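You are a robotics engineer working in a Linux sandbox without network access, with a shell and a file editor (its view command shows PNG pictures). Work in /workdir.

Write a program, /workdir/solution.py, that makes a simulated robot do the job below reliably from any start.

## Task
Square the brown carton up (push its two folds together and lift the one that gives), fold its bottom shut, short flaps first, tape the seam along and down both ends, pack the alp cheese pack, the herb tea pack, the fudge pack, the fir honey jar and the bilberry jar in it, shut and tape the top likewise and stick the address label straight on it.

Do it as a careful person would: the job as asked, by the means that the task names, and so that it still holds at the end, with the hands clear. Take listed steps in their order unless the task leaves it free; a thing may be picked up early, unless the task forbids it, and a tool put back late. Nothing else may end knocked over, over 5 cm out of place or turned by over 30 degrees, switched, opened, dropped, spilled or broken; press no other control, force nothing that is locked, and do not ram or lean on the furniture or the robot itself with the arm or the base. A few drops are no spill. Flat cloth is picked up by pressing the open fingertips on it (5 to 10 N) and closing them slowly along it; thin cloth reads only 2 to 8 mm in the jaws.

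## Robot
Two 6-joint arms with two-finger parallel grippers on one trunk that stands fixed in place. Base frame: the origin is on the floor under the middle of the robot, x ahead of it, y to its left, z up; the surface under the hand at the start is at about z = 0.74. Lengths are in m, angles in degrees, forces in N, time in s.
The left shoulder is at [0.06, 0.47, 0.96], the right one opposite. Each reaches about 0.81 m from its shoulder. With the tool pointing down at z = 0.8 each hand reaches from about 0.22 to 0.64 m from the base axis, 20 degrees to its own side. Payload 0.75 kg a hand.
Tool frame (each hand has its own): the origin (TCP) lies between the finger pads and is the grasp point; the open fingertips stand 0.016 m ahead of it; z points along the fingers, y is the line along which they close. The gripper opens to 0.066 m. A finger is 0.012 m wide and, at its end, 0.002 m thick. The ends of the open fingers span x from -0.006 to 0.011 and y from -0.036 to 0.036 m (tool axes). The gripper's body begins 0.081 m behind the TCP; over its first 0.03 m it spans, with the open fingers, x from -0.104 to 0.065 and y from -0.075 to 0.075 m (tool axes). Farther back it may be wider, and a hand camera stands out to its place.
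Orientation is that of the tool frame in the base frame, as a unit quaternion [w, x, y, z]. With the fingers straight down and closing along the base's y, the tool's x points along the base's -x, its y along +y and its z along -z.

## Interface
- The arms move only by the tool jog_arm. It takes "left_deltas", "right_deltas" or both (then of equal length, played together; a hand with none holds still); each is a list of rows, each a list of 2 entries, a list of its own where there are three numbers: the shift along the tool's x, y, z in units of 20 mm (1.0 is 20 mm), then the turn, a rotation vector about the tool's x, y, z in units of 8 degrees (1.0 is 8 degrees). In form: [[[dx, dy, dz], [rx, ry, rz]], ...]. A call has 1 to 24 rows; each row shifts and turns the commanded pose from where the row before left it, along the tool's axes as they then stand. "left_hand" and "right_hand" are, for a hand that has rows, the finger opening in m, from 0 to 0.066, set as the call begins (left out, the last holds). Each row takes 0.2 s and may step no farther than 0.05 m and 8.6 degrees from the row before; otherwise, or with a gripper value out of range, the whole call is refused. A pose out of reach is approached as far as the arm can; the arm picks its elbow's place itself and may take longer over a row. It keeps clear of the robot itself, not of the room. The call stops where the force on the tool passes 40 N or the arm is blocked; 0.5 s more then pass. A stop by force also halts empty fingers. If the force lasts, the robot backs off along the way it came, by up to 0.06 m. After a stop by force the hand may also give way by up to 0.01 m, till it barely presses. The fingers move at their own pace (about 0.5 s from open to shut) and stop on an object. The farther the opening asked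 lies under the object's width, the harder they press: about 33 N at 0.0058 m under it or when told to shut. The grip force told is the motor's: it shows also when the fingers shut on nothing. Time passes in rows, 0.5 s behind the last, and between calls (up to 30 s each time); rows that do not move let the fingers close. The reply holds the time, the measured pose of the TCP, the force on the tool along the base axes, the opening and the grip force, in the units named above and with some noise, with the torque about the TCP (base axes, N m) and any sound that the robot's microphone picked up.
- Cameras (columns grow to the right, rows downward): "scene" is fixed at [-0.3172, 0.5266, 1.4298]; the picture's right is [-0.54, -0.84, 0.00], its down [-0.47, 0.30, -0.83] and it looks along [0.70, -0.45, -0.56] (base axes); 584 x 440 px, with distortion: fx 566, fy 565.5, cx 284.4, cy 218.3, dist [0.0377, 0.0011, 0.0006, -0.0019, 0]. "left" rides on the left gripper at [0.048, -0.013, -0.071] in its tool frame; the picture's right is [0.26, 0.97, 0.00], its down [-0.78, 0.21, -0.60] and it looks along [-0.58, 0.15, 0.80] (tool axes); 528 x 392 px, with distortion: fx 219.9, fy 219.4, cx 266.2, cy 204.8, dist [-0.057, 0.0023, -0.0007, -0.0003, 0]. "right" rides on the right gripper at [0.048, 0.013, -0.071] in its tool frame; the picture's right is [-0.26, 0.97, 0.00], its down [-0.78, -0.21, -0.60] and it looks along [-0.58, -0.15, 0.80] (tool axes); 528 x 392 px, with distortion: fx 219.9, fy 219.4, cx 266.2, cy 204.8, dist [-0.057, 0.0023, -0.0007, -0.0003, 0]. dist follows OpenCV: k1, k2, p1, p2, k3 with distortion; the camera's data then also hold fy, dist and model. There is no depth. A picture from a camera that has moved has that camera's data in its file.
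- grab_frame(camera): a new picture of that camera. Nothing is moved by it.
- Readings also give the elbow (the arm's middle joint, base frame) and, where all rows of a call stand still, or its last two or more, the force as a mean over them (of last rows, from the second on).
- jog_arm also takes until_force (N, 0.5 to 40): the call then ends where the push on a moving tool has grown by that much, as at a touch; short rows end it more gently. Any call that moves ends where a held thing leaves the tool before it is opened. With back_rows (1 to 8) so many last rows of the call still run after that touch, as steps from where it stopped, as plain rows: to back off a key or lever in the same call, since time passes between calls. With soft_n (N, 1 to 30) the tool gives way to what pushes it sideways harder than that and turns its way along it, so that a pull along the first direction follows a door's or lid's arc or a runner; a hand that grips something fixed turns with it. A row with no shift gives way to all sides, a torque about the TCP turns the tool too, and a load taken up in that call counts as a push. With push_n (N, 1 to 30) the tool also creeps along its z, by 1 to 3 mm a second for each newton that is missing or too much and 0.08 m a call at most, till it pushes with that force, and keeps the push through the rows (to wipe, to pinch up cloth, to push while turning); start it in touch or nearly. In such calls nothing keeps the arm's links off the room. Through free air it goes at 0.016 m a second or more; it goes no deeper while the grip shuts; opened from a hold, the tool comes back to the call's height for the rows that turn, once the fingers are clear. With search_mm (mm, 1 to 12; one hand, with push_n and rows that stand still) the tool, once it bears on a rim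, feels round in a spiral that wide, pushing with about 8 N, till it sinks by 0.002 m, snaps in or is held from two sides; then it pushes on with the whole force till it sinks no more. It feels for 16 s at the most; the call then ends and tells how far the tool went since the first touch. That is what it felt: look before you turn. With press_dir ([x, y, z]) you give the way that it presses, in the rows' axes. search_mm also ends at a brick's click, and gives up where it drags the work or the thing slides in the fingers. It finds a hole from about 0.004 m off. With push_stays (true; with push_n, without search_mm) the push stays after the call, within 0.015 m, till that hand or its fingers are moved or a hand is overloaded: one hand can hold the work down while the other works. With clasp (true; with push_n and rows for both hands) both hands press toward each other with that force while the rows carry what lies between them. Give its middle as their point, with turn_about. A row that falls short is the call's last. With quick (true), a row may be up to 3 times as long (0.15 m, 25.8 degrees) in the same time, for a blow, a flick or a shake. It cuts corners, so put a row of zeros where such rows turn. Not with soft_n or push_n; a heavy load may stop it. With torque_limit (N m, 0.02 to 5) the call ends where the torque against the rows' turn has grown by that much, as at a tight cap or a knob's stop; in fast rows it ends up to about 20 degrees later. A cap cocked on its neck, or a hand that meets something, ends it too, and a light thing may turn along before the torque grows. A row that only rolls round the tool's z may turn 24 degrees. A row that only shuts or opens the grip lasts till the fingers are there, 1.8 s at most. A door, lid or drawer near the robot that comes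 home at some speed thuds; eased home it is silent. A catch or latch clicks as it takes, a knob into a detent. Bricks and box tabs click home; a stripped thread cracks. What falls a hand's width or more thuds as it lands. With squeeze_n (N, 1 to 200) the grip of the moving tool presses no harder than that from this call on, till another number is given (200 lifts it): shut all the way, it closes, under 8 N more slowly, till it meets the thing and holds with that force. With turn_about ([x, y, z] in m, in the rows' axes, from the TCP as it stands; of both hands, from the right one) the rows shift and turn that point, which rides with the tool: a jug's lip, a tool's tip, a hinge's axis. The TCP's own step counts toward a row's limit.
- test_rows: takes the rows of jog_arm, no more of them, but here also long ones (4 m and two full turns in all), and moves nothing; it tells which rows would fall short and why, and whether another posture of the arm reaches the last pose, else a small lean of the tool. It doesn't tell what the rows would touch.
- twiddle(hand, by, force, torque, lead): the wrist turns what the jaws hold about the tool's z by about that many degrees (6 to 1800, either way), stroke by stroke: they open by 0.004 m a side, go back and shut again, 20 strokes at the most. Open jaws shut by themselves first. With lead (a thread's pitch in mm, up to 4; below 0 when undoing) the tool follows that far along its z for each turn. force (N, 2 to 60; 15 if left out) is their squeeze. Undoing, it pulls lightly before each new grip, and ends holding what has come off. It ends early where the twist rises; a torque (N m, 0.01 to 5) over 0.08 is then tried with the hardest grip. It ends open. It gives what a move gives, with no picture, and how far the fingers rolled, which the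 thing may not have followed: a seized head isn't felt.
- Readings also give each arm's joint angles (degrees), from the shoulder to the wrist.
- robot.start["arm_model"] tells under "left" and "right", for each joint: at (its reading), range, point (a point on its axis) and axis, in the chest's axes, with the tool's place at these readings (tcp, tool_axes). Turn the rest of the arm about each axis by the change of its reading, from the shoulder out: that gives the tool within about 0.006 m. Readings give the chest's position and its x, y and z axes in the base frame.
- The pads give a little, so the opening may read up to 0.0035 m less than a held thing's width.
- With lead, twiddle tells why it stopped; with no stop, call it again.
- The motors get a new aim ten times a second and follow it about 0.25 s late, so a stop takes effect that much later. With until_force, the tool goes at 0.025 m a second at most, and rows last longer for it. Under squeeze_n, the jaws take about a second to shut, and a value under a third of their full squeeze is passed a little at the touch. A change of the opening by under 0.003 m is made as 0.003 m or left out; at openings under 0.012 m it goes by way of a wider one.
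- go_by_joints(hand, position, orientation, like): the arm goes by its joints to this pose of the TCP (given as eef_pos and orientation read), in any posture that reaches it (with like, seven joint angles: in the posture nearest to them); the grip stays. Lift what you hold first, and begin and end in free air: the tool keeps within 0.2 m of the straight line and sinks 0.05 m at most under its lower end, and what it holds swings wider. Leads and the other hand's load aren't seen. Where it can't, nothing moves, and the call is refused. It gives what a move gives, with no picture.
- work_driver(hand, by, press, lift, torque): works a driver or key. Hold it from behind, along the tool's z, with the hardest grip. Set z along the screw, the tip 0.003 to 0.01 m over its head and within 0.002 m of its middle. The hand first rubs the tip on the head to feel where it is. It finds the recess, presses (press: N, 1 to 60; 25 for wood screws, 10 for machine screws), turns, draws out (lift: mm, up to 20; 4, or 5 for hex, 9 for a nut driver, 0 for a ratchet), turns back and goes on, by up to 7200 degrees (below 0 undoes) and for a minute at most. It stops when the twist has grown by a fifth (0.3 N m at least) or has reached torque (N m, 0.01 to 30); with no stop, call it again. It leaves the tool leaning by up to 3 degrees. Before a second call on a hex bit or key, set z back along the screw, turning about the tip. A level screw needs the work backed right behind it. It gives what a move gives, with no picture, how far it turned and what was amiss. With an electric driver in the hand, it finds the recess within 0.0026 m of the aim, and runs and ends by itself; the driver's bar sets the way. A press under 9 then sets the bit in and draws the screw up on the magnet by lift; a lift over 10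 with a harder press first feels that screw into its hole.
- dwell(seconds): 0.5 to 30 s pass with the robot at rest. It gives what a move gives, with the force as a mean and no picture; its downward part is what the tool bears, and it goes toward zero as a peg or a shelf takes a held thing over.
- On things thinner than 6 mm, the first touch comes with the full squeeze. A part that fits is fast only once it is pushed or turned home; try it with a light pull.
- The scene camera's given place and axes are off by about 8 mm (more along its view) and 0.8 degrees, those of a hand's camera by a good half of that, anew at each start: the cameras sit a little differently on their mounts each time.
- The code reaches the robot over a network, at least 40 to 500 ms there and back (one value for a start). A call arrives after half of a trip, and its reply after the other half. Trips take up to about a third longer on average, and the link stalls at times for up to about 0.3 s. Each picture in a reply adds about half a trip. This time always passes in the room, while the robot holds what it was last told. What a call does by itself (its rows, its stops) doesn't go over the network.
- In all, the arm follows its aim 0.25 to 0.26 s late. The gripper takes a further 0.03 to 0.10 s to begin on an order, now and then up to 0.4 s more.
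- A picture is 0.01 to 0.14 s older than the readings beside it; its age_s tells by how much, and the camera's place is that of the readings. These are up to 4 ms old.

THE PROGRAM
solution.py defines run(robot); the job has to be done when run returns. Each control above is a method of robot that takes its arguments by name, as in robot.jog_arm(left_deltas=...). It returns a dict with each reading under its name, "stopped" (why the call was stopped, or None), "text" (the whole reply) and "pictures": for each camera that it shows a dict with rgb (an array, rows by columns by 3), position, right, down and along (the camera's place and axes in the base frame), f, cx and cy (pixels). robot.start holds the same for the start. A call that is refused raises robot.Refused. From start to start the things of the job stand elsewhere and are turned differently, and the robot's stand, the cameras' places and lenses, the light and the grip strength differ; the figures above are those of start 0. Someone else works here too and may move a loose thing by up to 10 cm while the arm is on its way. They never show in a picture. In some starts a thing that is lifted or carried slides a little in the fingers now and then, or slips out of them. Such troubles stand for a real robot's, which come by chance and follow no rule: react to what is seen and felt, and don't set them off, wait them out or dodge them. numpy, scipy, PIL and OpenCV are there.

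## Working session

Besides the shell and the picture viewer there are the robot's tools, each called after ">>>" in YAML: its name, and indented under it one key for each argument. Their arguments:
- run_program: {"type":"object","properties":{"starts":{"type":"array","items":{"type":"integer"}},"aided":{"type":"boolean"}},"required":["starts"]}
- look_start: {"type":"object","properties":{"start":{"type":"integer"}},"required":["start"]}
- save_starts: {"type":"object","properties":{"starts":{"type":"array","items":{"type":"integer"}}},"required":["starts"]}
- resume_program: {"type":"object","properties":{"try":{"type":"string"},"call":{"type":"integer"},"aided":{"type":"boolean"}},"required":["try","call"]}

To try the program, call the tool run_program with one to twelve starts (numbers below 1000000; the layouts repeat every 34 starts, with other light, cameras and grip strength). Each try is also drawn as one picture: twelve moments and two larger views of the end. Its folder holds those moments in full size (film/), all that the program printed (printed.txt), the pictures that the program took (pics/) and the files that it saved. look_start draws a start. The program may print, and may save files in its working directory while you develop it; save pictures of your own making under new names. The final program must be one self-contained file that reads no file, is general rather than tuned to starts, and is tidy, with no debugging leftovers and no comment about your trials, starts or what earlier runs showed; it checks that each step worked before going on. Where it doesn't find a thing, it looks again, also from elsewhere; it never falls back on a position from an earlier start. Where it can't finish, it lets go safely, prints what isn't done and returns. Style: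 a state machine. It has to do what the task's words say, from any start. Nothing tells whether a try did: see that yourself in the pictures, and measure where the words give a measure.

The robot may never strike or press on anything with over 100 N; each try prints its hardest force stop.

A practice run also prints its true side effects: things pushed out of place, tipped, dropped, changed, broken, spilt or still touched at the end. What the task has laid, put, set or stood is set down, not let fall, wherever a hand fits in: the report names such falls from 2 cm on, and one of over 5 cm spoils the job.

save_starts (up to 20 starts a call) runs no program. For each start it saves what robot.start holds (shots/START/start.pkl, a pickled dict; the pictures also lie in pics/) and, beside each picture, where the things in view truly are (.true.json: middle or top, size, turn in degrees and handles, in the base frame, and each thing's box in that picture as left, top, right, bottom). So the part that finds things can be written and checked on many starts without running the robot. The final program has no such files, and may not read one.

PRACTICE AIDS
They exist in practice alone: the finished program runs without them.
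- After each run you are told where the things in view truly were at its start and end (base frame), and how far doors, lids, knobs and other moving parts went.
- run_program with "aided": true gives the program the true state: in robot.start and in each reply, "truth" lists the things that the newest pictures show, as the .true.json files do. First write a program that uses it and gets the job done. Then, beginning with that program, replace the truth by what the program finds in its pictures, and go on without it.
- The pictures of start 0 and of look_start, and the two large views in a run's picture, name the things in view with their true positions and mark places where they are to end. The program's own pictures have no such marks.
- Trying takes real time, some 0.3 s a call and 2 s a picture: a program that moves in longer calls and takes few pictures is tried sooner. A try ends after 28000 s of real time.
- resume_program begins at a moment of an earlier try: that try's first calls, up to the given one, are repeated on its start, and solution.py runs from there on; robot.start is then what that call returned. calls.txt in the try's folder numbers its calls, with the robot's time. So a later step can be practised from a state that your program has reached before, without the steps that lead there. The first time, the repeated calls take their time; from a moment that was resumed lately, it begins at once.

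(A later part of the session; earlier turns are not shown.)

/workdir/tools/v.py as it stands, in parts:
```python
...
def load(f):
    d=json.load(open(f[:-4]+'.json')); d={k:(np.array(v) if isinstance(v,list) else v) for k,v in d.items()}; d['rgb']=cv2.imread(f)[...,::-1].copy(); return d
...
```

View /workdir/tmp/m.png

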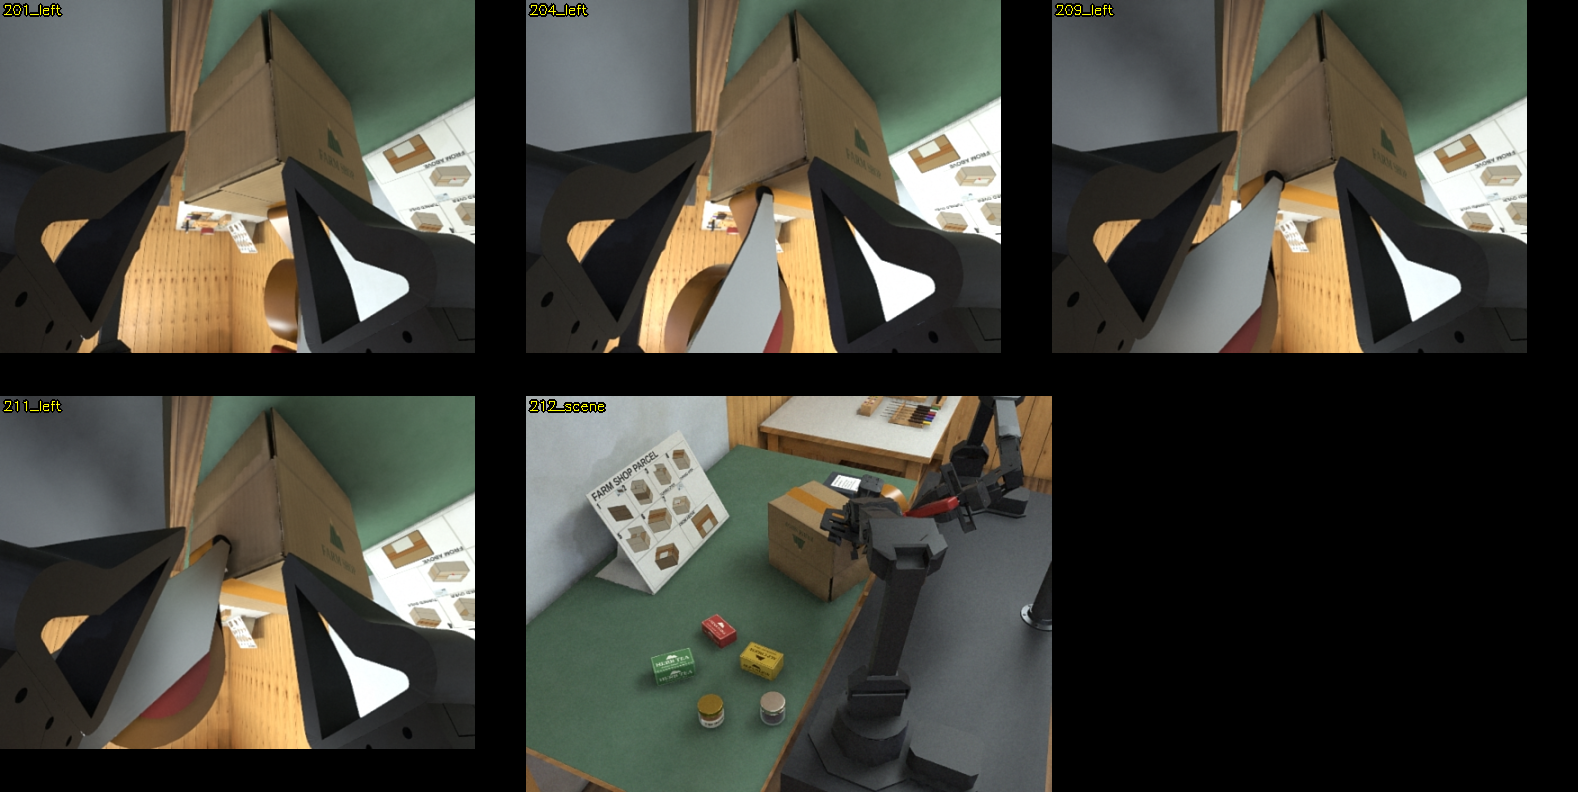

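```bash
cd /workdir && python3 - <<'E'
import pickle
for run in('027_start1','028_start1','029_start1'):
  for e in pickle.load(open(f'runs/{run}/log.pkl','rb')):
    r=e['read']
    if 'cam' not in e and any('hear' in k for k in r): print(run,e['n'],[(k,v) for k,v in r.items() if 'hear' in k])
print(r['text'][-500:])
E
python3 - <<'E'
import cv2,numpy as np
a=cv2.imread('/workdir/runs/029_start1/pics/212_scene.png')[70:200,250:400]; b=cv2.imread('/workdir/runs/029_start1/pics/211_left.png')[120:250,170:320]
c=cv2.imread('/workdir/runs/028_start1/pics/191_left.png')[150:280,160:310]
cv2.imwrite('/workdir/tmp/m.png',cv2.resize(np.hstack([a,b,c]),None,fx=3.5,fy=3.5,interpolation=cv2.INTER_CUBIC))
E
```

```text
028_start1 142 [('heard', 'rip')]
028_start1 147 [('heard', 'snap, rip')]
028_start1 149 [('heard', 'rip')]
028_start1 150 [('heard', 'rip')]
028_start1 151 [('heard', 'rip, rip')]
029_start1 151 [('heard', 'rip, rip')]
029_start1 160 [('heard', 'rip')]
029_start1 161 [('heard', 'rip, rip, rip')]
0.072, 0.4439, 1.2651]
right_eef_pos: [0.1, 0.0427, 1.058]
right_orientation: [-0.503, 0.598, -0.596, 0.182]
right_contact_force: [-1.1, 1.3, -2.4]
right_moment: [0.16, 0.26, -0.09]
right_finger_gap: 0.0218
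right_finger_force: 29.7
right_joint angles: [105.8, 21.0, 0.0, 83.7, -67.1, 75.6, 34.6]
right_elbow: [0.0161, -0.3129, 1.2191]
right joints allow a turn about the tool's z of: [140.0, -200.0]
chest position: [-0.0002, 0.0, 0.96]
chest axes: [[1.0, 0.0, 0.0], [0.0, 1.0, 0.0], [0.0, 0.0, 1.0]]
```

View /workdir/tmp/m.png

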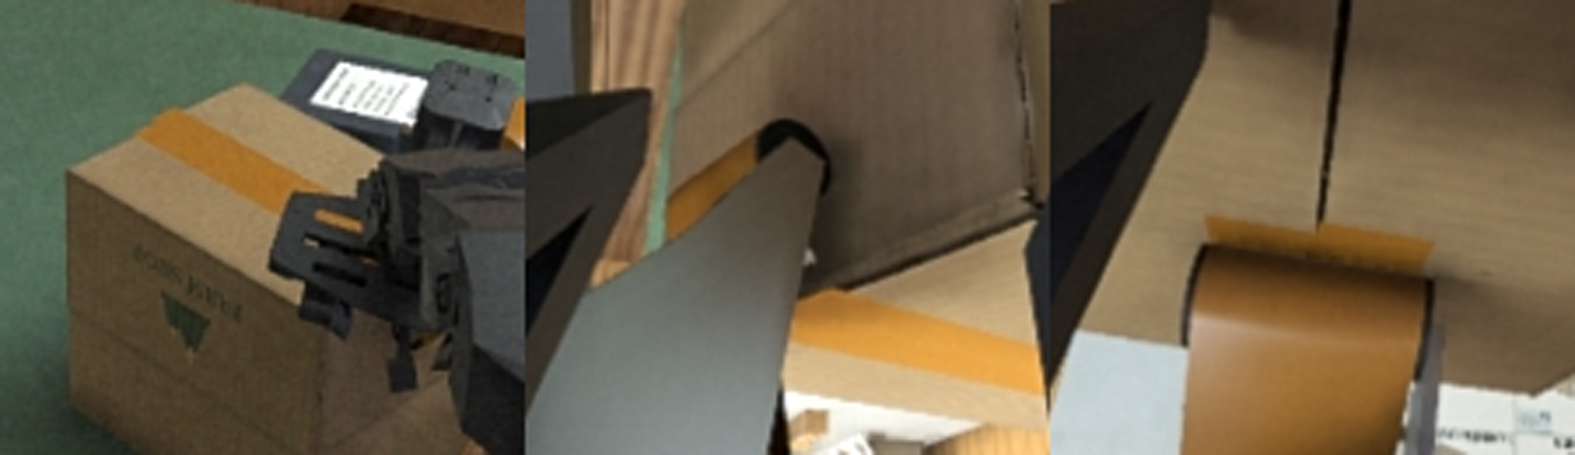

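```bash
cd /workdir; ls; ls exp tools src runs | head -120; wc -l src/xlib.py exp/*.py
```

```text
exp
pics
runs
shots
solution.py
src
start0
tmp
tools
exp:
e1.py
e10.py
e11.py
e11b.py
e12.py
e13.py
e14.py
e15.py
e2.py
e3.py
e4.py
e5.py
e6.py
e7.py
e8.py
e9.py
e9b.py
e9c.py
e9d.py
tapelib.py

runs:
003_start1
004_start1
005_start1
006_start1
006_start3
006_start6
007_start1
008_start1
009_start1
010_start1
011_start1
012_start1
013_start1
014_start1
015_start1
016_start1
017_start1
018_start1
019_start1
020_start1
021_start1
022_start1
023_start1
024_start1
025_start1
026_start1
027_start1
028_start1
029_start1

src:
xlib.py

tools:
dry.py
last.sh
layouts.py
mk.sh
montage.py
v.py
  208 src/xlib.py
   10 exp/e1.py
   30 exp/e10.py
   17 exp/e11.py
   13 exp/e11b.py
   16 exp/e12.py
   22 exp/e13.py
   27 exp/e14.py
   13 exp/e15.py
   16 exp/e2.py
   19 exp/e3.py
   11 exp/e4.py
   17 exp/e5.py
   20 exp/e6.py
   25 exp/e7.py
   35 exp/e8.py
   20 exp/e9.py
   16 exp/e9b.py
   20 exp/e9c.py
   25 exp/e9d.py
    8 exp/tapelib.py
  588 total
```

```bash
cd /workdir; cat src/xlib.py
```

```text
import numpy as np, time, pickle, cv2, json
from scipy.spatial.transform import Rotation as Rot
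np.set_printoptions(precision=4, suppress=True, linewidth=200)
A=lambda *v: np.array(v,float)
def unit(v): v=np.asarray(v,float); return v/np.linalg.norm(v)
def rot(axis,deg): return Rot.from_rotvec(unit(axis)*np.radians(deg)).as_matrix()
X,Y,Z=np.eye(3)
def frame(z,y):
    z=unit(z); y=np.asarray(y,float); y=unit(y-z*(y@z)); return np.column_stack([np.cross(y,z),y,z])
def frame_x(z,x):
    z=unit(z); x=np.asarray(x,float); x=unit(x-z*(x@z)); return np.column_stack([x,np.cross(z,x),z])
def quatR(q): return Rot.from_quat([q[1],q[2],q[3],q[0]]).as_matrix()
def Rquat(R): q=Rot.from_matrix(R).as_quat(); return [float(q[3]),float(q[0]),float(q[1]),float(q[2])]
DOWN=frame(-Z,Y)
FRIC=A(0.1,0.95,0.48,0.15,0.15,0.1)
KJ=A(160,170,150,70,45,6)
class Bot:
    def __init__(s,robot,dq=None):
        s.robot=robot; s.r=robot.start; s.n=0; s.log=[]; s.truth={}; s.T0=time.time()
        s.dq=dq or {'left':np.zeros(6),'right':np.zeros(6)}
        s.qc={}; s.qt={}; s.dir={}; s.f={h:np.zeros(3) for h in SIDE}; s.at={h:A(0,0,0.016) for h in SIDE}
        s.take(robot.start)
        if 'left_eef_pos' in s.r:
            for h in('left','right'): s.sync(h)
    def resume(s,run,n):
        L=[e for e in pickle.load(open(f'/workdir/runs/{run}/log.pkl','rb')) if e['n']<=n]
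        for e in L:
            if 'qc' in e:
                s.qc,s.qt,s.dir=dict(e['qc']),dict(e['qt']),dict(e['dir']); last=e; s.f=dict(e.get('f',s.f))
            for t in (e.get('truth') or e['read'].get('truth') or []): s.truth[t['name']]=t
        s.n=n; s.log=[last]
        if 'left_eef_pos' not in s.r: s.r=last['read']
        if last['read']['stopped']:
            for h in('left','right'): s.sync(h)
        return s
    def take(s,r):
        if 'left_eef_pos' in r: s.r=r
        for t in r.get('truth',[]): s.truth[t['name']]=t
        return r
    def qm(s,h): return ik(h,A(*s.r[h+'_eef_pos']),quatR(s.r[h+'_orientation']),q6(s.r,h))[0]
    def pose(s,h): return fk(h,s.qm(h)+s.dq[h])
    def aim(s,h): return fk(h,s.qt[h])
    def sync(s,h): s.qc[h]=s.qm(h); s.qt[h]=s.qc[h]+s.dq[h]; s.dir[h]=np.zeros(6); s.f[h]=np.zeros(3)
    def force(s,h): return A(*s.r.get(h+'_mean force',s.r[h+'_contact_force']))
    def show(s,tag='',hands=('left','right')):
        o=f"[{s.n}] {tag}"
        for h in hands:
            p,R=s.pose(h); pc,Rc=s.aim(h)
            o+=f" |{h[0]} p={p.round(3)} e={((p-pc)*1000).round(0)} {np.degrees(Rot.from_matrix(R@Rc.T).as_rotvec()).round(0)} F={s.force(h).round(0)} g={s.r[h+'_finger_gap']}"
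        if s.r['stopped']: o+=' STOP'
        for k in s.r:
            if 'sound' in k or 'hear' in k: o+=f' {k}:{s.r[k]}'
        print(' '.join(o.split()).replace('[ ','[').replace('. ',' ').replace('.]',']'))
    def parts(s):
        cur={t['name']:t for t in s.last_truth()}
        print('   ',' '.join(f"{n[13:].replace(' flap','').replace(' bottom','B').replace(' top','T').replace(' wall','W')}={t['now']:.0f}" for n,t in sorted(cur.items()) if 'now' in t), *[cur['brown carton'][k] for k in('centre','yaw','tilt')] if 'brown carton' in cur else '')
    def last_truth(s): return s.r.get('truth',[])
    def pic(s,*cams):
        out=[]
        for c in cams:
            r=s.take(s.robot.grab_frame(camera=c)); s.n+=1
            out.append(r['pictures'][c])
            if 'truth' in r: s.r['truth']=r['truth']
            s.log.append(dict(n=s.n,cam=c,pic=r['pictures'][c],truth=r.get('truth'),read={k:v for k,v in s.r.items() if k not in('pictures','truth')}))
        return out[0] if len(out)==1 else out
    def save(s): pickle.dump(s.log,open('log.pkl','wb')); print(' '*6000)
    def path(s,way,step=0.03,turn=6.5,hold=0,free=False,F=None,rows=1,**kw):
        """way: {hand:[(p,R),...]} equal lengths"""
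        hs=list(way); seq={h:[] for h in hs}; cur={h:s.aim(h) for h in hs}
        for k in range(len(way[hs[0]])):
            n=rows
            for h in hs:
                p,R=way[h][k]; p0,R0=cur[h]
                n=max(n,int(np.ceil(np.linalg.norm(p-p0)/step-1e-6)),int(np.ceil(np.degrees(Rot.from_matrix(R@R0.T).magnitude())/turn-1e-6)))
            for h in hs:
                p,R=way[h][k]; p0,R0=cur[h]; w=Rot.from_matrix(R@R0.T).as_rotvec()
                seq[h]+=[(p0+(p-p0)*i/n,Rot.from_rotvec(w*i/n).as_matrix()@R0) for i in range(1,n+1)]
                cur[h]=(p,R)
        Q={}
        for h in hs:
            q=s.qt[h]; Q[h]=[]
            for i,(p,R) in enumerate(seq[h]+[cur[h]]*hold):
                q,m=ik(h,p,R,q); Q[h].append(q)
                if m<0: s.save(); raise RuntimeError(f'unreachable {h} row {i}/{len(seq[h])} {p} q={q} m={m}')
        return s.play(Q,free,F=F,ramp=len(Q[hs[0]])-hold,**kw)
    def play(s,Q,free=False,F=None,ramp=1,**kw):
        hs=list(Q); N=len(Q[hs[0]]); f0=dict(s.f); f1={**s.f,**{h:A(*v) for h,v in (F or {}).items()}}
        for a in range(0,N,24):
            args=dict(kw)
            for h in hs:
                rows=[]; p0,R0=fk(h,s.qc[h])
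                for i,q in enumerate(Q[h][a:a+24],a+1):
                    s.f[h]=f0[h]+(f1[h]-f0[h])*min(1,i/ramp); give=np.degrees(jac(h,q).T@np.r_[s.f[h],np.cross(fk(h,q)[1]@s.at[h],s.f[h])]/KJ)
                    s.dir[h]=np.clip(s.dir[h]+np.clip((q-s.qt[h])/0.15,-1,1),-1,1); s.qt[h]=q
                    s.qc[h]=q-s.dq[h]+FRIC*s.dir[h]+give; p,R=fk(h,s.qc[h])
                    rows.append([(R0.T@(p-p0)/0.02).tolist(),(np.degrees(Rot.from_matrix(R0.T@R).as_rotvec())/8).tolist()]); p0,R0=p,R
                args[h+'_deltas']=rows
            s.take(s.robot.jog_arm(**args)); s.n+=1
            s.log.append(dict(n=s.n,qc=dict(s.qc),qt=dict(s.qt),dir=dict(s.dir),f=dict(s.f),read={k:v for k,v in s.r.items() if k not in('pictures',)}))
            if s.r['stopped']:
                print('stopped:',s.r['stopped'][:120])
                for h in hs: s.sync(h)
                return False
        if free:
            for h in hs: s.qc[h]=s.qc[h]+0.7*(s.qm(h)+s.dq[h]-s.qt[h])
        return True
    def jgo(s,goal,hold=1,**kw):
        """joint-space move; goal {hand:q}"""
        n=1
        while True:
            Q={h:[s.qt[h]+(goal[h]-s.qt[h])*i/n for i in range(n+1)] for h in goal}; ok=True
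            for h in goal:
                F=[fk(h,q) for q in Q[h]]
                for (p0,R0),(p1,R1) in zip(F,F[1:]): ok&=np.linalg.norm(p1-p0)<0.032 and np.degrees(Rot.from_matrix(R0.T@R1).magnitude())<6.8
                ok&=np.abs(goal[h]-s.qt[h]).max()/n<12
            if ok: break
            n+=1
        return s.play({h:Q[h][1:]+[goal[h]]*hold for h in goal},True,**kw)
    def go(s,h,p,R=None,gap=None,**kw):
        if gap is not None: kw[h+'_hand']=gap
        return s.path({h:[(A(*p),s.aim(h)[1] if R is None else R)]},**kw)
    def by(s,h,d,**kw): return s.go(h,s.aim(h)[0]+A(*d),**kw)
    def grip(s,h,gap,**kw): return s.go(h,s.aim(h)[0],gap=gap,hold=3,**kw)
    def tipat(s,h): p,R=s.pose(h); return p+0.016*R[:,2]
    def stay(s,**kw): return s.both(s.aim('left'),s.aim('right'),**kw)
    def now(s,n): return s.truth['brown carton '+n]['now']
    def both(s,l,r,**kw): return s.path({'left':[l],'right':[r]},**kw)
def tip(p,R): return A(*p)-0.016*R[:,2],R
DQ1={'left':A(-1.4,-0.4,0.5,3.6,-0.1,-1.7),'right':A(-0.9,0.7,-0.6,2.3,0.4,0.4)}
CAM={'left':(A(0.048,-0.013,-0.071),A(0.26,0.97,0),A(-0.78,0.21,-0.60),A(-0.58,0.15,0.80)),
     'right':(A(0.048,0.013,-0.071),A(-0.26,0.97,0),A(-0.78,-0.21,-0.60),A(-0.58,-0.15,0.80))}
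def look_pose(h,eye,target,up):
    """tool pose so that the camera at eye looks at target, with the picture's up along `up`"""
    a=unit(A(*target)-A(*eye)); d=-A(*up); d=unit(d-a*(d@a)); r=np.cross(d,a)
    c,cr,cd,ca=CAM[h]; M=Rot.from_matrix(np.column_stack([unit(cr),unit(cd),unit(ca)])).as_matrix()
    R=np.column_stack([r,d,a])@M.T
    return A(*eye)-R@c,R
SIDE={'left':-1.0,'right':1.0}
L1,L2,L3,BEND=0.30594,0.3,0.2,11.31
LIM=np.array([[-175,175],[-104,70],[2,178],[-175,175],[-105,126],[-175,175]],float)
def shoulder(h): return A(0.06,-0.47*SIDE[h],0.96)
def Rz(d): c,s=np.cos(np.radians(d)),np.sin(np.radians(d)); return np.array([[c,-s,0],[s,c,0],[0,0,1]])
def Ry(d): c,s=np.cos(np.radians(d)),np.sin(np.radians(d)); return np.array([[c,0,s],[0,1,0],[-s,0,c]])
def Rx(d): c,s=np.cos(np.radians(d)),np.sin(np.radians(d)); return np.array([[1,0,0],[0,c,-s],[0,s,c]])
def fk(h,q,full=False):
    s=SIDE[h]; R1=Rz(s*q[0]); e=shoulder(h)+R1@Ry(q[1]+BEND)[:,2]*L1; R3=R1@Ry(q[1]+q[2]); w=e+R3[:,2]*L2
    R=R3@Rz(s*q[3])@Ry(q[4])@Rz(s*q[5])
    return (w+R[:,2]*L3,R,e,w) if full else (w+R[:,2]*L3,R)
def wrap(a): return (a+180)%360-180
def ik(h,p,R,near=None,flip=None):
    s=SIDE[h]; d=p-L3*R[:,2]-shoulder(h); D=np.linalg.norm(d)
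    c=np.clip((D*D-L1*L1-L2*L2)/(2*L1*L2),-1,1); el=np.degrees(np.arccos(c))
    az=np.degrees(np.arctan2(d[1],d[0])); lean=np.degrees(np.arctan2(np.hypot(d[0],d[1]),d[2]))
    a=np.degrees(np.arctan2(L2*np.sin(np.radians(el)),L1+L2*c))
    q2=lean-a-BEND; q3=el+BEND
    M=(Rz(az)@Ry(q2+q3)).T@R
    b=np.degrees(np.arccos(np.clip(M[2,2],-1,1))); a4=np.degrees(np.arctan2(M[1,2],M[0,2])); a6=np.degrees(np.arctan2(M[2,1],-M[2,0]))
    S=[A(s*az,q2,q3,s*a4,b,s*a6),A(s*az,q2,q3,s*wrap(a4+180),-b,s*wrap(a6+180))]
    if near is not None:
        S=[near+wrap(q-near) for q in S]; q=min(S,key=lambda q:np.abs(q-near).sum())
    else: q=S[flip or 0]
    m=min((q-LIM[:,0]).min(),(LIM[:,1]-q).min(),(0.603-D)*1000)
    return q,m
def q6(r,h): q=r[h+'_joint angles']; return A(q[0],q[1],*q[3:])
def q7(q): return [float(v) for v in (q[0],q[1],0,*q[2:])]
def jac(h,q):
    s=SIDE[h]; p,R,e,w=fk(h,q,True); R1=Rz(s*q[0]); R3=R1@Ry(q[1]+q[2])
    ax=[s*Z,R1[:,1],R1[:,1],s*R3[:,2],(R3@Rz(s*q[3]))[:,1],s*R[:,2]]; pt=[shoulder(h),shoulder(h),e,w,w,w]
    return np.array([np.r_[np.cross(a,p-o),a] for a,o in zip(ax,pt)]).T
def gun_true(b,h='right'):
    t=[t for t in b.last_truth() if t['name']=='red tape gun']
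    if not t: return None
    t=t[0]; c=A(*t['centre']); v=c-A(*t['handles'][0]); y=b.pose(h)[1][:,1]*b.gsign
    R=Rot.align_vectors([unit(v),y],[unit((0.094,0.0163,0)),Y],weights=[10,1])[0].as_matrix()
    return c-R@A(-0.141,0.051,0),R
def gun_rel(b,h='right'):
    g=gun_true(b,h)
    if g is None: return None
    p,R=b.pose(h); return R.T@(g[0]-p),R.T@g[1]
def gun_show(b,h='right'):
    g=gun_true(b,h)
    if g: r=gun_rel(b,h); print('    roller',g[0].round(3),'nose',g[1][:,0].round(2),'axis',g[1][:,2].round(2),'in tool',r[0].round(3),'beta',np.degrees(np.arctan2(r[1][2,0],-r[1][0,0]*b.gsign)).round(0))
def tool_for(rel,p,Rg): R=Rg@rel[1].T; return A(*p)-R@rel[0],R
def lean(T,az,roll=0):
    """tool leaning by T toward azimuth az (where the wrist is), closing axis in the leaning plane"""
    return Rz(az+90)@Rx(T)@Rz(roll)@DOWN
def box_true(b):
    """centre and axes (w: bottom to top, u: to the left wall, v: front to back wall)"""
    T={t['name'][13:]:t for t in b.last_truth() if t['name'].startswith('brown carton')}
    P={'':(0,0,-.08675),'back wall':(0,0,.08675),'left wall':(0,.12175,0),'right wall':(0,-.12175,0)}
    V={'back bottom flap':(-.056,0,.08675),'front bottom flap':(-.056,0,-.08675),'back top flap':(.056,0,.08675),'front top flap':(.056,0,-.08675),
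       'left bottom flap':(-.052,.12175,0),'right bottom flap':(-.052,-.12175,0),'left top flap':(.052,.12175,0),'right top flap':(.052,-.12175,0),'back wall':(0,-.12,.085),'left wall':(0,.12,.085)}
    a=[(P[k],T[k]['centre']) for k in P if k in T]+[(V[k],T[k]['pivot']) for k in V if k in T]
    m=np.array([x[0] for x in a]); w=np.array([x[1] for x in a])
    R=Rot.align_vectors(w-w.mean(0),m-m.mean(0))[0].as_matrix()
    return w.mean(0)-R@m.mean(0),R
def box_show(b):
    c,R=box_true(b); print('    box',c.round(3),'w',R[:,0].round(2),'u',R[:,1].round(2),' '.join(f"{t['name'][13:].replace(' flap','').replace(' bottom','B').replace(' top','T').replace(' wall','W')}={t['now']:.0f}" for t in sorted(b.last_truth(),key=lambda t:t['name']) if 'now' in t and abs(t['now'])>0.9))
def flap_tip(c,B,end,side,th,r,off=0.0,gap=0.002):
    """fingertip place on a flap. end: -1 bottom, +1 top; side: outward unit vector in box axes"""
    side=A(*side); long_=abs(side[2])>0.5; up=end*X
    H=up*(0.056 if long_ else 0.052)+side*(0.08675 if long_ else 0.12175); t=np.radians(th)
    d=-np.sin(t)*side+np.cos(t)*up; n=np.cos(t)*side+np.sin(t)*up
    return c+B@(H+r*d+(gap+0.007*abs(np.cos(t)))*n+off*(Y if long_ else Z))
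def gun_pose(t,g):
    """gun axes for travel along t, tilted by g toward t"""
    up=np.cos(np.radians(g))*Z+np.sin(np.radians(g))*t; y=-(np.cos(np.radians(g))*t-np.sin(np.radians(g))*Z)
    return np.column_stack([-up,y,np.cross(-up,y)])
```

```bash
cd /workdir; cat exp/tapelib.py exp/e13.py exp/e14.py exp/e15.py; cat tools/mk.sh tools/last.sh tools/dry.py
```

```text
class T:
    def __init__(s,b,top=0.941):
        s.b=b; b.gsign=-1; b.pic('scene','right'); c,B=box_true(b); s.t=unit(B[:,1]*A(1,1,0)); s.c=A(c[0],c[1],top); s.l=np.cross(Z,s.t)
        r=gun_rel(b); s.rel=(A(r[0][0],0.033,r[0][2]),r[1]); b.at['right']=s.rel[0]; s.cor=np.zeros(3)
    def at(s,a,z,g,lat=0): return tool_for(s.rel,s.c+a*s.t+z*Z+lat*s.l+s.cor,gun_pose(s.t,g))
    def st(s,tag):
        b=s.b; g=gun_true(b); r=gun_rel(b); cc,BB=box_true(b); d=g[0]-cc
        print(tag,'n',b.n,'s,lat,z',A(d@BB[:,1],d@BB[:,2],g[0][2]-s.c[2]).round(3),'g',np.degrees(np.arcsin(-g[1][:,0]@s.t)).round(),'rel',r[0].round(3),'F',(b.force('right')@np.column_stack([s.t,s.l,Z])).round(0),'box',cc.round(3),BB[:,0].round(2),b.now('back bottom flap'),b.now('front bottom flap'),b.r['stopped'] or '',*[f'{k}:{v}' for k,v in b.r.items() if 'sound' in k or 'hear' in k])
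def run(robot):
    b=Bot(robot,DQ1).resume('023_start1',102); b.gsign=-1
    u=Rz(153)@X; b.both((b.aim('left')[0]+0.07*Z+0.02*u,rot(np.cross(Z,u),25)@b.aim('left')[1]),(b.aim('right')[0]+0.07*Z,b.aim('right')[1]))
    b.pic('scene','left','right'); c,B=box_true(b); u,v=B[:,1],B[:,2]
    def st(t): print(t,b.force('left').round(0),b.force('right').round(0),end=''); box_show(b)
    RL=lambda a:frame(-Z-u*0.55-v*np.tan(np.radians(a)),v); RR=frame(-Z+v*0.8,v)
    def L(th,r=0.06,gap=0.002,up=0):
        R=RL(np.interp(th,[30,90],[25,0])); return tip(flap_tip(c,B,-1,Z,th,r,np.interp(th,[45,90],[0.03,0.08]),gap)+up*Z-0.027*R[:,1],R)
    def Rr(th,r=0.065,gap=0.002,up=0): return tip(flap_tip(c,B,-1,-Z,th,r,np.interp(th,[35,70],[0.03,-0.03]),gap)+up*Z,RR)
    b.jgo({'left':ik('left',*L(0,0.07,0.02,0.07),b.qt['left'])[0],'right':ik('right',*Rr(0,0.075,0.02,0.07),b.qt['right'])[0]},left_hand=0.052)
    b.both(L(0,0.06,0.015),Rr(0,0.07,0.015),hold=1); st('pre')
    for th in(10,20,35,50,65,80,90):
        n=lambda s:np.cos(np.radians(th))*s*v+np.sin(np.radians(th))*Z; f=1+th/12
        b.both(L(th),Rr(th),step=0.01,hold=1,F={'left':-f*n(1),'right':-f*n(-1)}); st(th)
    b.pic('scene','left','right'); b.show(); b.stay(hold=15); st('wait')
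    p,R=b.aim('right'); b.path({'left':[b.aim('left')],'right':[(p+0.02*Z,R)]},rows=5,F={'left':(0,0,-17),'right':(0,0,0)},hold=2); st('left alone'); b.show()
    b.by('right',(0,-0.1,0.08)); b.pic('scene','left','right'); st('alone')
    G=Rz(5.5); hc=A(0.34,-0.318,0.769); R=G@Rz(180)@DOWN; g=hc+G@A(0.04,0,-0.004)
    q=ik('right',g+0.15*Z,R)[0]; print(q)
    b.jgo({'right':q},right_hand=0.05); b.go('right',g,hold=2,step=0.015); b.grip('right',0)
    b.path({'right':[(g+d,R) for d in(A(0.003,0,0.03),A(0.02,0,0.09),A(0.04,0,0.15),A(0.04,0,0.27))]},step=0.015,hold=2); b.pic('right','scene','left'); gun_show(b); st('gun')
    b.save()
def run(robot):
    b=Bot(robot,DQ1).resume('026_start1',128); b.gsign=-1
    b.go('left',b.aim('left')[0]+A(0.022,-0.008,0.004),F={'left':(0,0,-10)},rows=4,hold=2); b.show()
    b.pic('scene','left','right'); c,B=box_true(b); box_show(b); t=unit(B[:,1]*A(1,1,0)); c=A(c[0],c[1],0.941); l=np.cross(Z,t)
    g,R=b.aim('right')
    b.path({'right':[(g+d,R) for d in(A(0.003,0,0.03),A(0.02,0,0.09),A(0.04,0,0.15),A(0.04,0,0.27))]},step=0.015,hold=2); gun_show(b)
    b.stay(hold=15); gun_show(b); rel=gun_rel(b)
    cor=np.zeros(3)
    def at(s,z,g): return tool_for(rel,c+s*t+z*Z+cor,gun_pose(t,g))
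    def where(): d=gun_true(b)[0]-c; return A(d@t,d@l,d[2])
    def st(tag):
        g=gun_true(b); r=gun_rel(b); cc,BB=box_true(b); d=g[0]-cc
        print(tag,'n',b.n,'s,lat,z',A(d@BB[:,1],d@BB[:,2],g[0][2]-0.941).round(3),'axis',(BB.T@g[1][:,2]).round(2),'rel',r[0].round(3),'F',(b.force('right')@np.column_stack([t,l,Z])).round(0),b.force('left').round(0),'box',cc.round(3),b.now('back bottom flap'),b.now('front bottom flap'),b.r['stopped'] or '')
    b.at['right']=rel[0]
    b.path({'right':[(A(0.42,-0.33,1.05),Rz(-60)@R),(A(0.43,-0.33,1.05),Rz(-118)@R),tool_for(rel,(0.49,-0.24,0.89),gun_pose(t,0))]},hold=2,free=True); b.pic('right','scene'); rel=gun_rel(b); st('ready')
    for k in range(2):
        b.go('right',*at(-0.15,-0.045,0),hold=2,step=0.015); st('near'); e=A(-0.15,0,-0.045)-where(); cor+=e[1]*l+e[2]*Z+e[0]*t
    b.pic('scene')
    b.go('right',*at(-0.136,-0.045,0),hold=5,rows=5,F={'right':3*t}); st('wall')
    b.go('right',*at(-0.136,-0.005,0),hold=1,step=0.005); st('up'); b.pic('scene','left')
    for a,g in((30,3),(60,6),(90,10)):
        n=-np.cos(np.radians(a))*t+np.sin(np.radians(a))*Z
        b.go('right',*at(-0.1235-0.0125*np.cos(np.radians(a)),0.004+0.0125*np.sin(np.radians(a)),g),rows=3,F={'right':-n*(3+a/45)}); st(a)
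    for s,g in((-0.08,15),(-0.03,15),(0.01,15)):
        b.go('right',*at(s,0.0125,g),step=0.006,hold=1); st(s); cor-=0.7*where()[1]*l
    b.pic('scene','left','right')
    b.save()
def run(robot):
    b=Bot(robot,DQ1).resume('028_start1',154); k=T(b); t=k.t; k.st('start')
    b.by('left',0.015*Z,rows=5,F={'left':(0,0,0)},hold=3); k.st('left off')
    b.go('left',*look_pose('left',(0.2,0.17,1.0),(0.27,-0.04,0.92),-Z),hold=1); b.pic('left'); k.st('left away')
    for s,g in((0.06,25),(0.12,38)):
        b.go('right',*k.at(s,0.0125,g),step=0.006,hold=1,F={'right':-3*Z}); k.st(s)
    b.pic('left')
    for a,g in((60,44),(30,50),(0,55)):
        n=np.cos(np.radians(a))*t+np.sin(np.radians(a))*Z
        b.go('right',*k.at(0.1235+0.0125*np.cos(np.radians(a)),0.004+0.0125*np.sin(np.radians(a)),g),rows=3,hold=1,F={'right':-n*(0.5+a/45)}); k.st(a)
    b.pic('left')
    b.go('right',*k.at(0.136,-0.03,55),step=0.005,hold=1); k.st('down'); b.pic('left','scene')
    b.save()
#!/bin/bash
cd /workdir; cat src/xlib.py "$@" > solution.py
#!/bin/bash
# usage: last.sh [cols scale pattern]  prints log of newest run; montage of pics
cd /workdir; d=$(ls -dt runs/* | head -1); echo $d; grep -v '^\s*$' $d/printed.txt | cut -c1-260
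if [ -n "$1" ]; then python3 tools/montage.py $1 $2 tmp/m.png $(ls $d/pics/*${3}*.png | grep -v '/000_' | tail -${4:-40}); fi
"""dry run of solution.py against a perfect kinematic robot, with readings from a logged run"""
import sys,pickle,runpy,numpy as np,os
from scipy.spatial.transform import Rotation as Rot
run,n=sys.argv[1],int(sys.argv[2])
os.chdir('/workdir/tmp'); G=runpy.run_path('/workdir/solution.py')
L=[e for e in pickle.load(open(f'/workdir/runs/{run}/log.pkl','rb')) if e['n']<=n]
truth={}
for e in L:
    for t in (e.get('truth') or e['read'].get('truth') or []): truth[t['name']]=t
class R:
    def __init__(s):
        s.start=dict(L[-1]['read']); s.start['truth']=list(truth.values()); s.r=dict(s.start); s.rows=0; s.calls=0
    def jog_arm(s,**k):
        r=dict(s.r); r['stopped']=None; s.calls+=1
        for h in('left','right'):
            p=np.array(r[h+'_eef_pos']); M=G['quatR'](r[h+'_orientation']); q=G['q6'](r,h)
            for d,w in k.get(h+'_deltas',[]):
                assert np.linalg.norm(d)*.02<=0.05 and np.linalg.norm(w)*8<=8.6,(d,w)
                p=p+M@np.array(d)*.02; M=M@Rot.from_rotvec(np.radians(np.array(w)*8)).as_matrix(); q=G['ik'](h,p,M,q)[0]
            r[h+'_eef_pos']=p; r[h+'_orientation']=G['Rquat'](M); r[h+'_joint angles']=G['q7'](q)
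        s.rows+=len(k.get('left_deltas') or k.get('right_deltas')); s.r=r; return r
    def grab_frame(s,camera): return {'pictures':{camera:None}}
B=G['Bot']; 
if len(sys.argv)>3:
    rel=(np.array([-0.108,-0.034,0.181]),np.column_stack([[-0.5,0,0.866],[0,1,0],np.cross([-0.5,0,0.866],[0,1,0])]))
    if sys.argv[3]=='m': rel=(np.array([0.148,0.033,0.135]),np.column_stack([[0.707,0,0.707],[0,-1,0],np.cross([0.707,0,0.707],[0,-1,0])]))
    G['run'].__globals__['gun_true']=lambda b,h='right':rel
    G['run'].__globals__['gun_rel']=lambda b,h='right':rel
B.show=B.parts=B.save=lambda *a,**k:None; G['run'].__globals__['gun_show']=G['run'].__globals__['box_show']=lambda *a:None
if os.environ.get('BOX'):
    seq=eval(os.environ['BOX'],dict(G)); orig=G['box_true']
    def bt(b):
        v=seq.pop(0) if len(seq)>1 else seq[0]
        return v or orig(b)
    G['run'].__globals__['box_true']=bt
G['run'].__globals__['print']=lambda *a,**k:None
r=R(); G['run'](r); print('dry ok: calls',r.calls,'secs',r.rows*.2+r.calls*.8)
```

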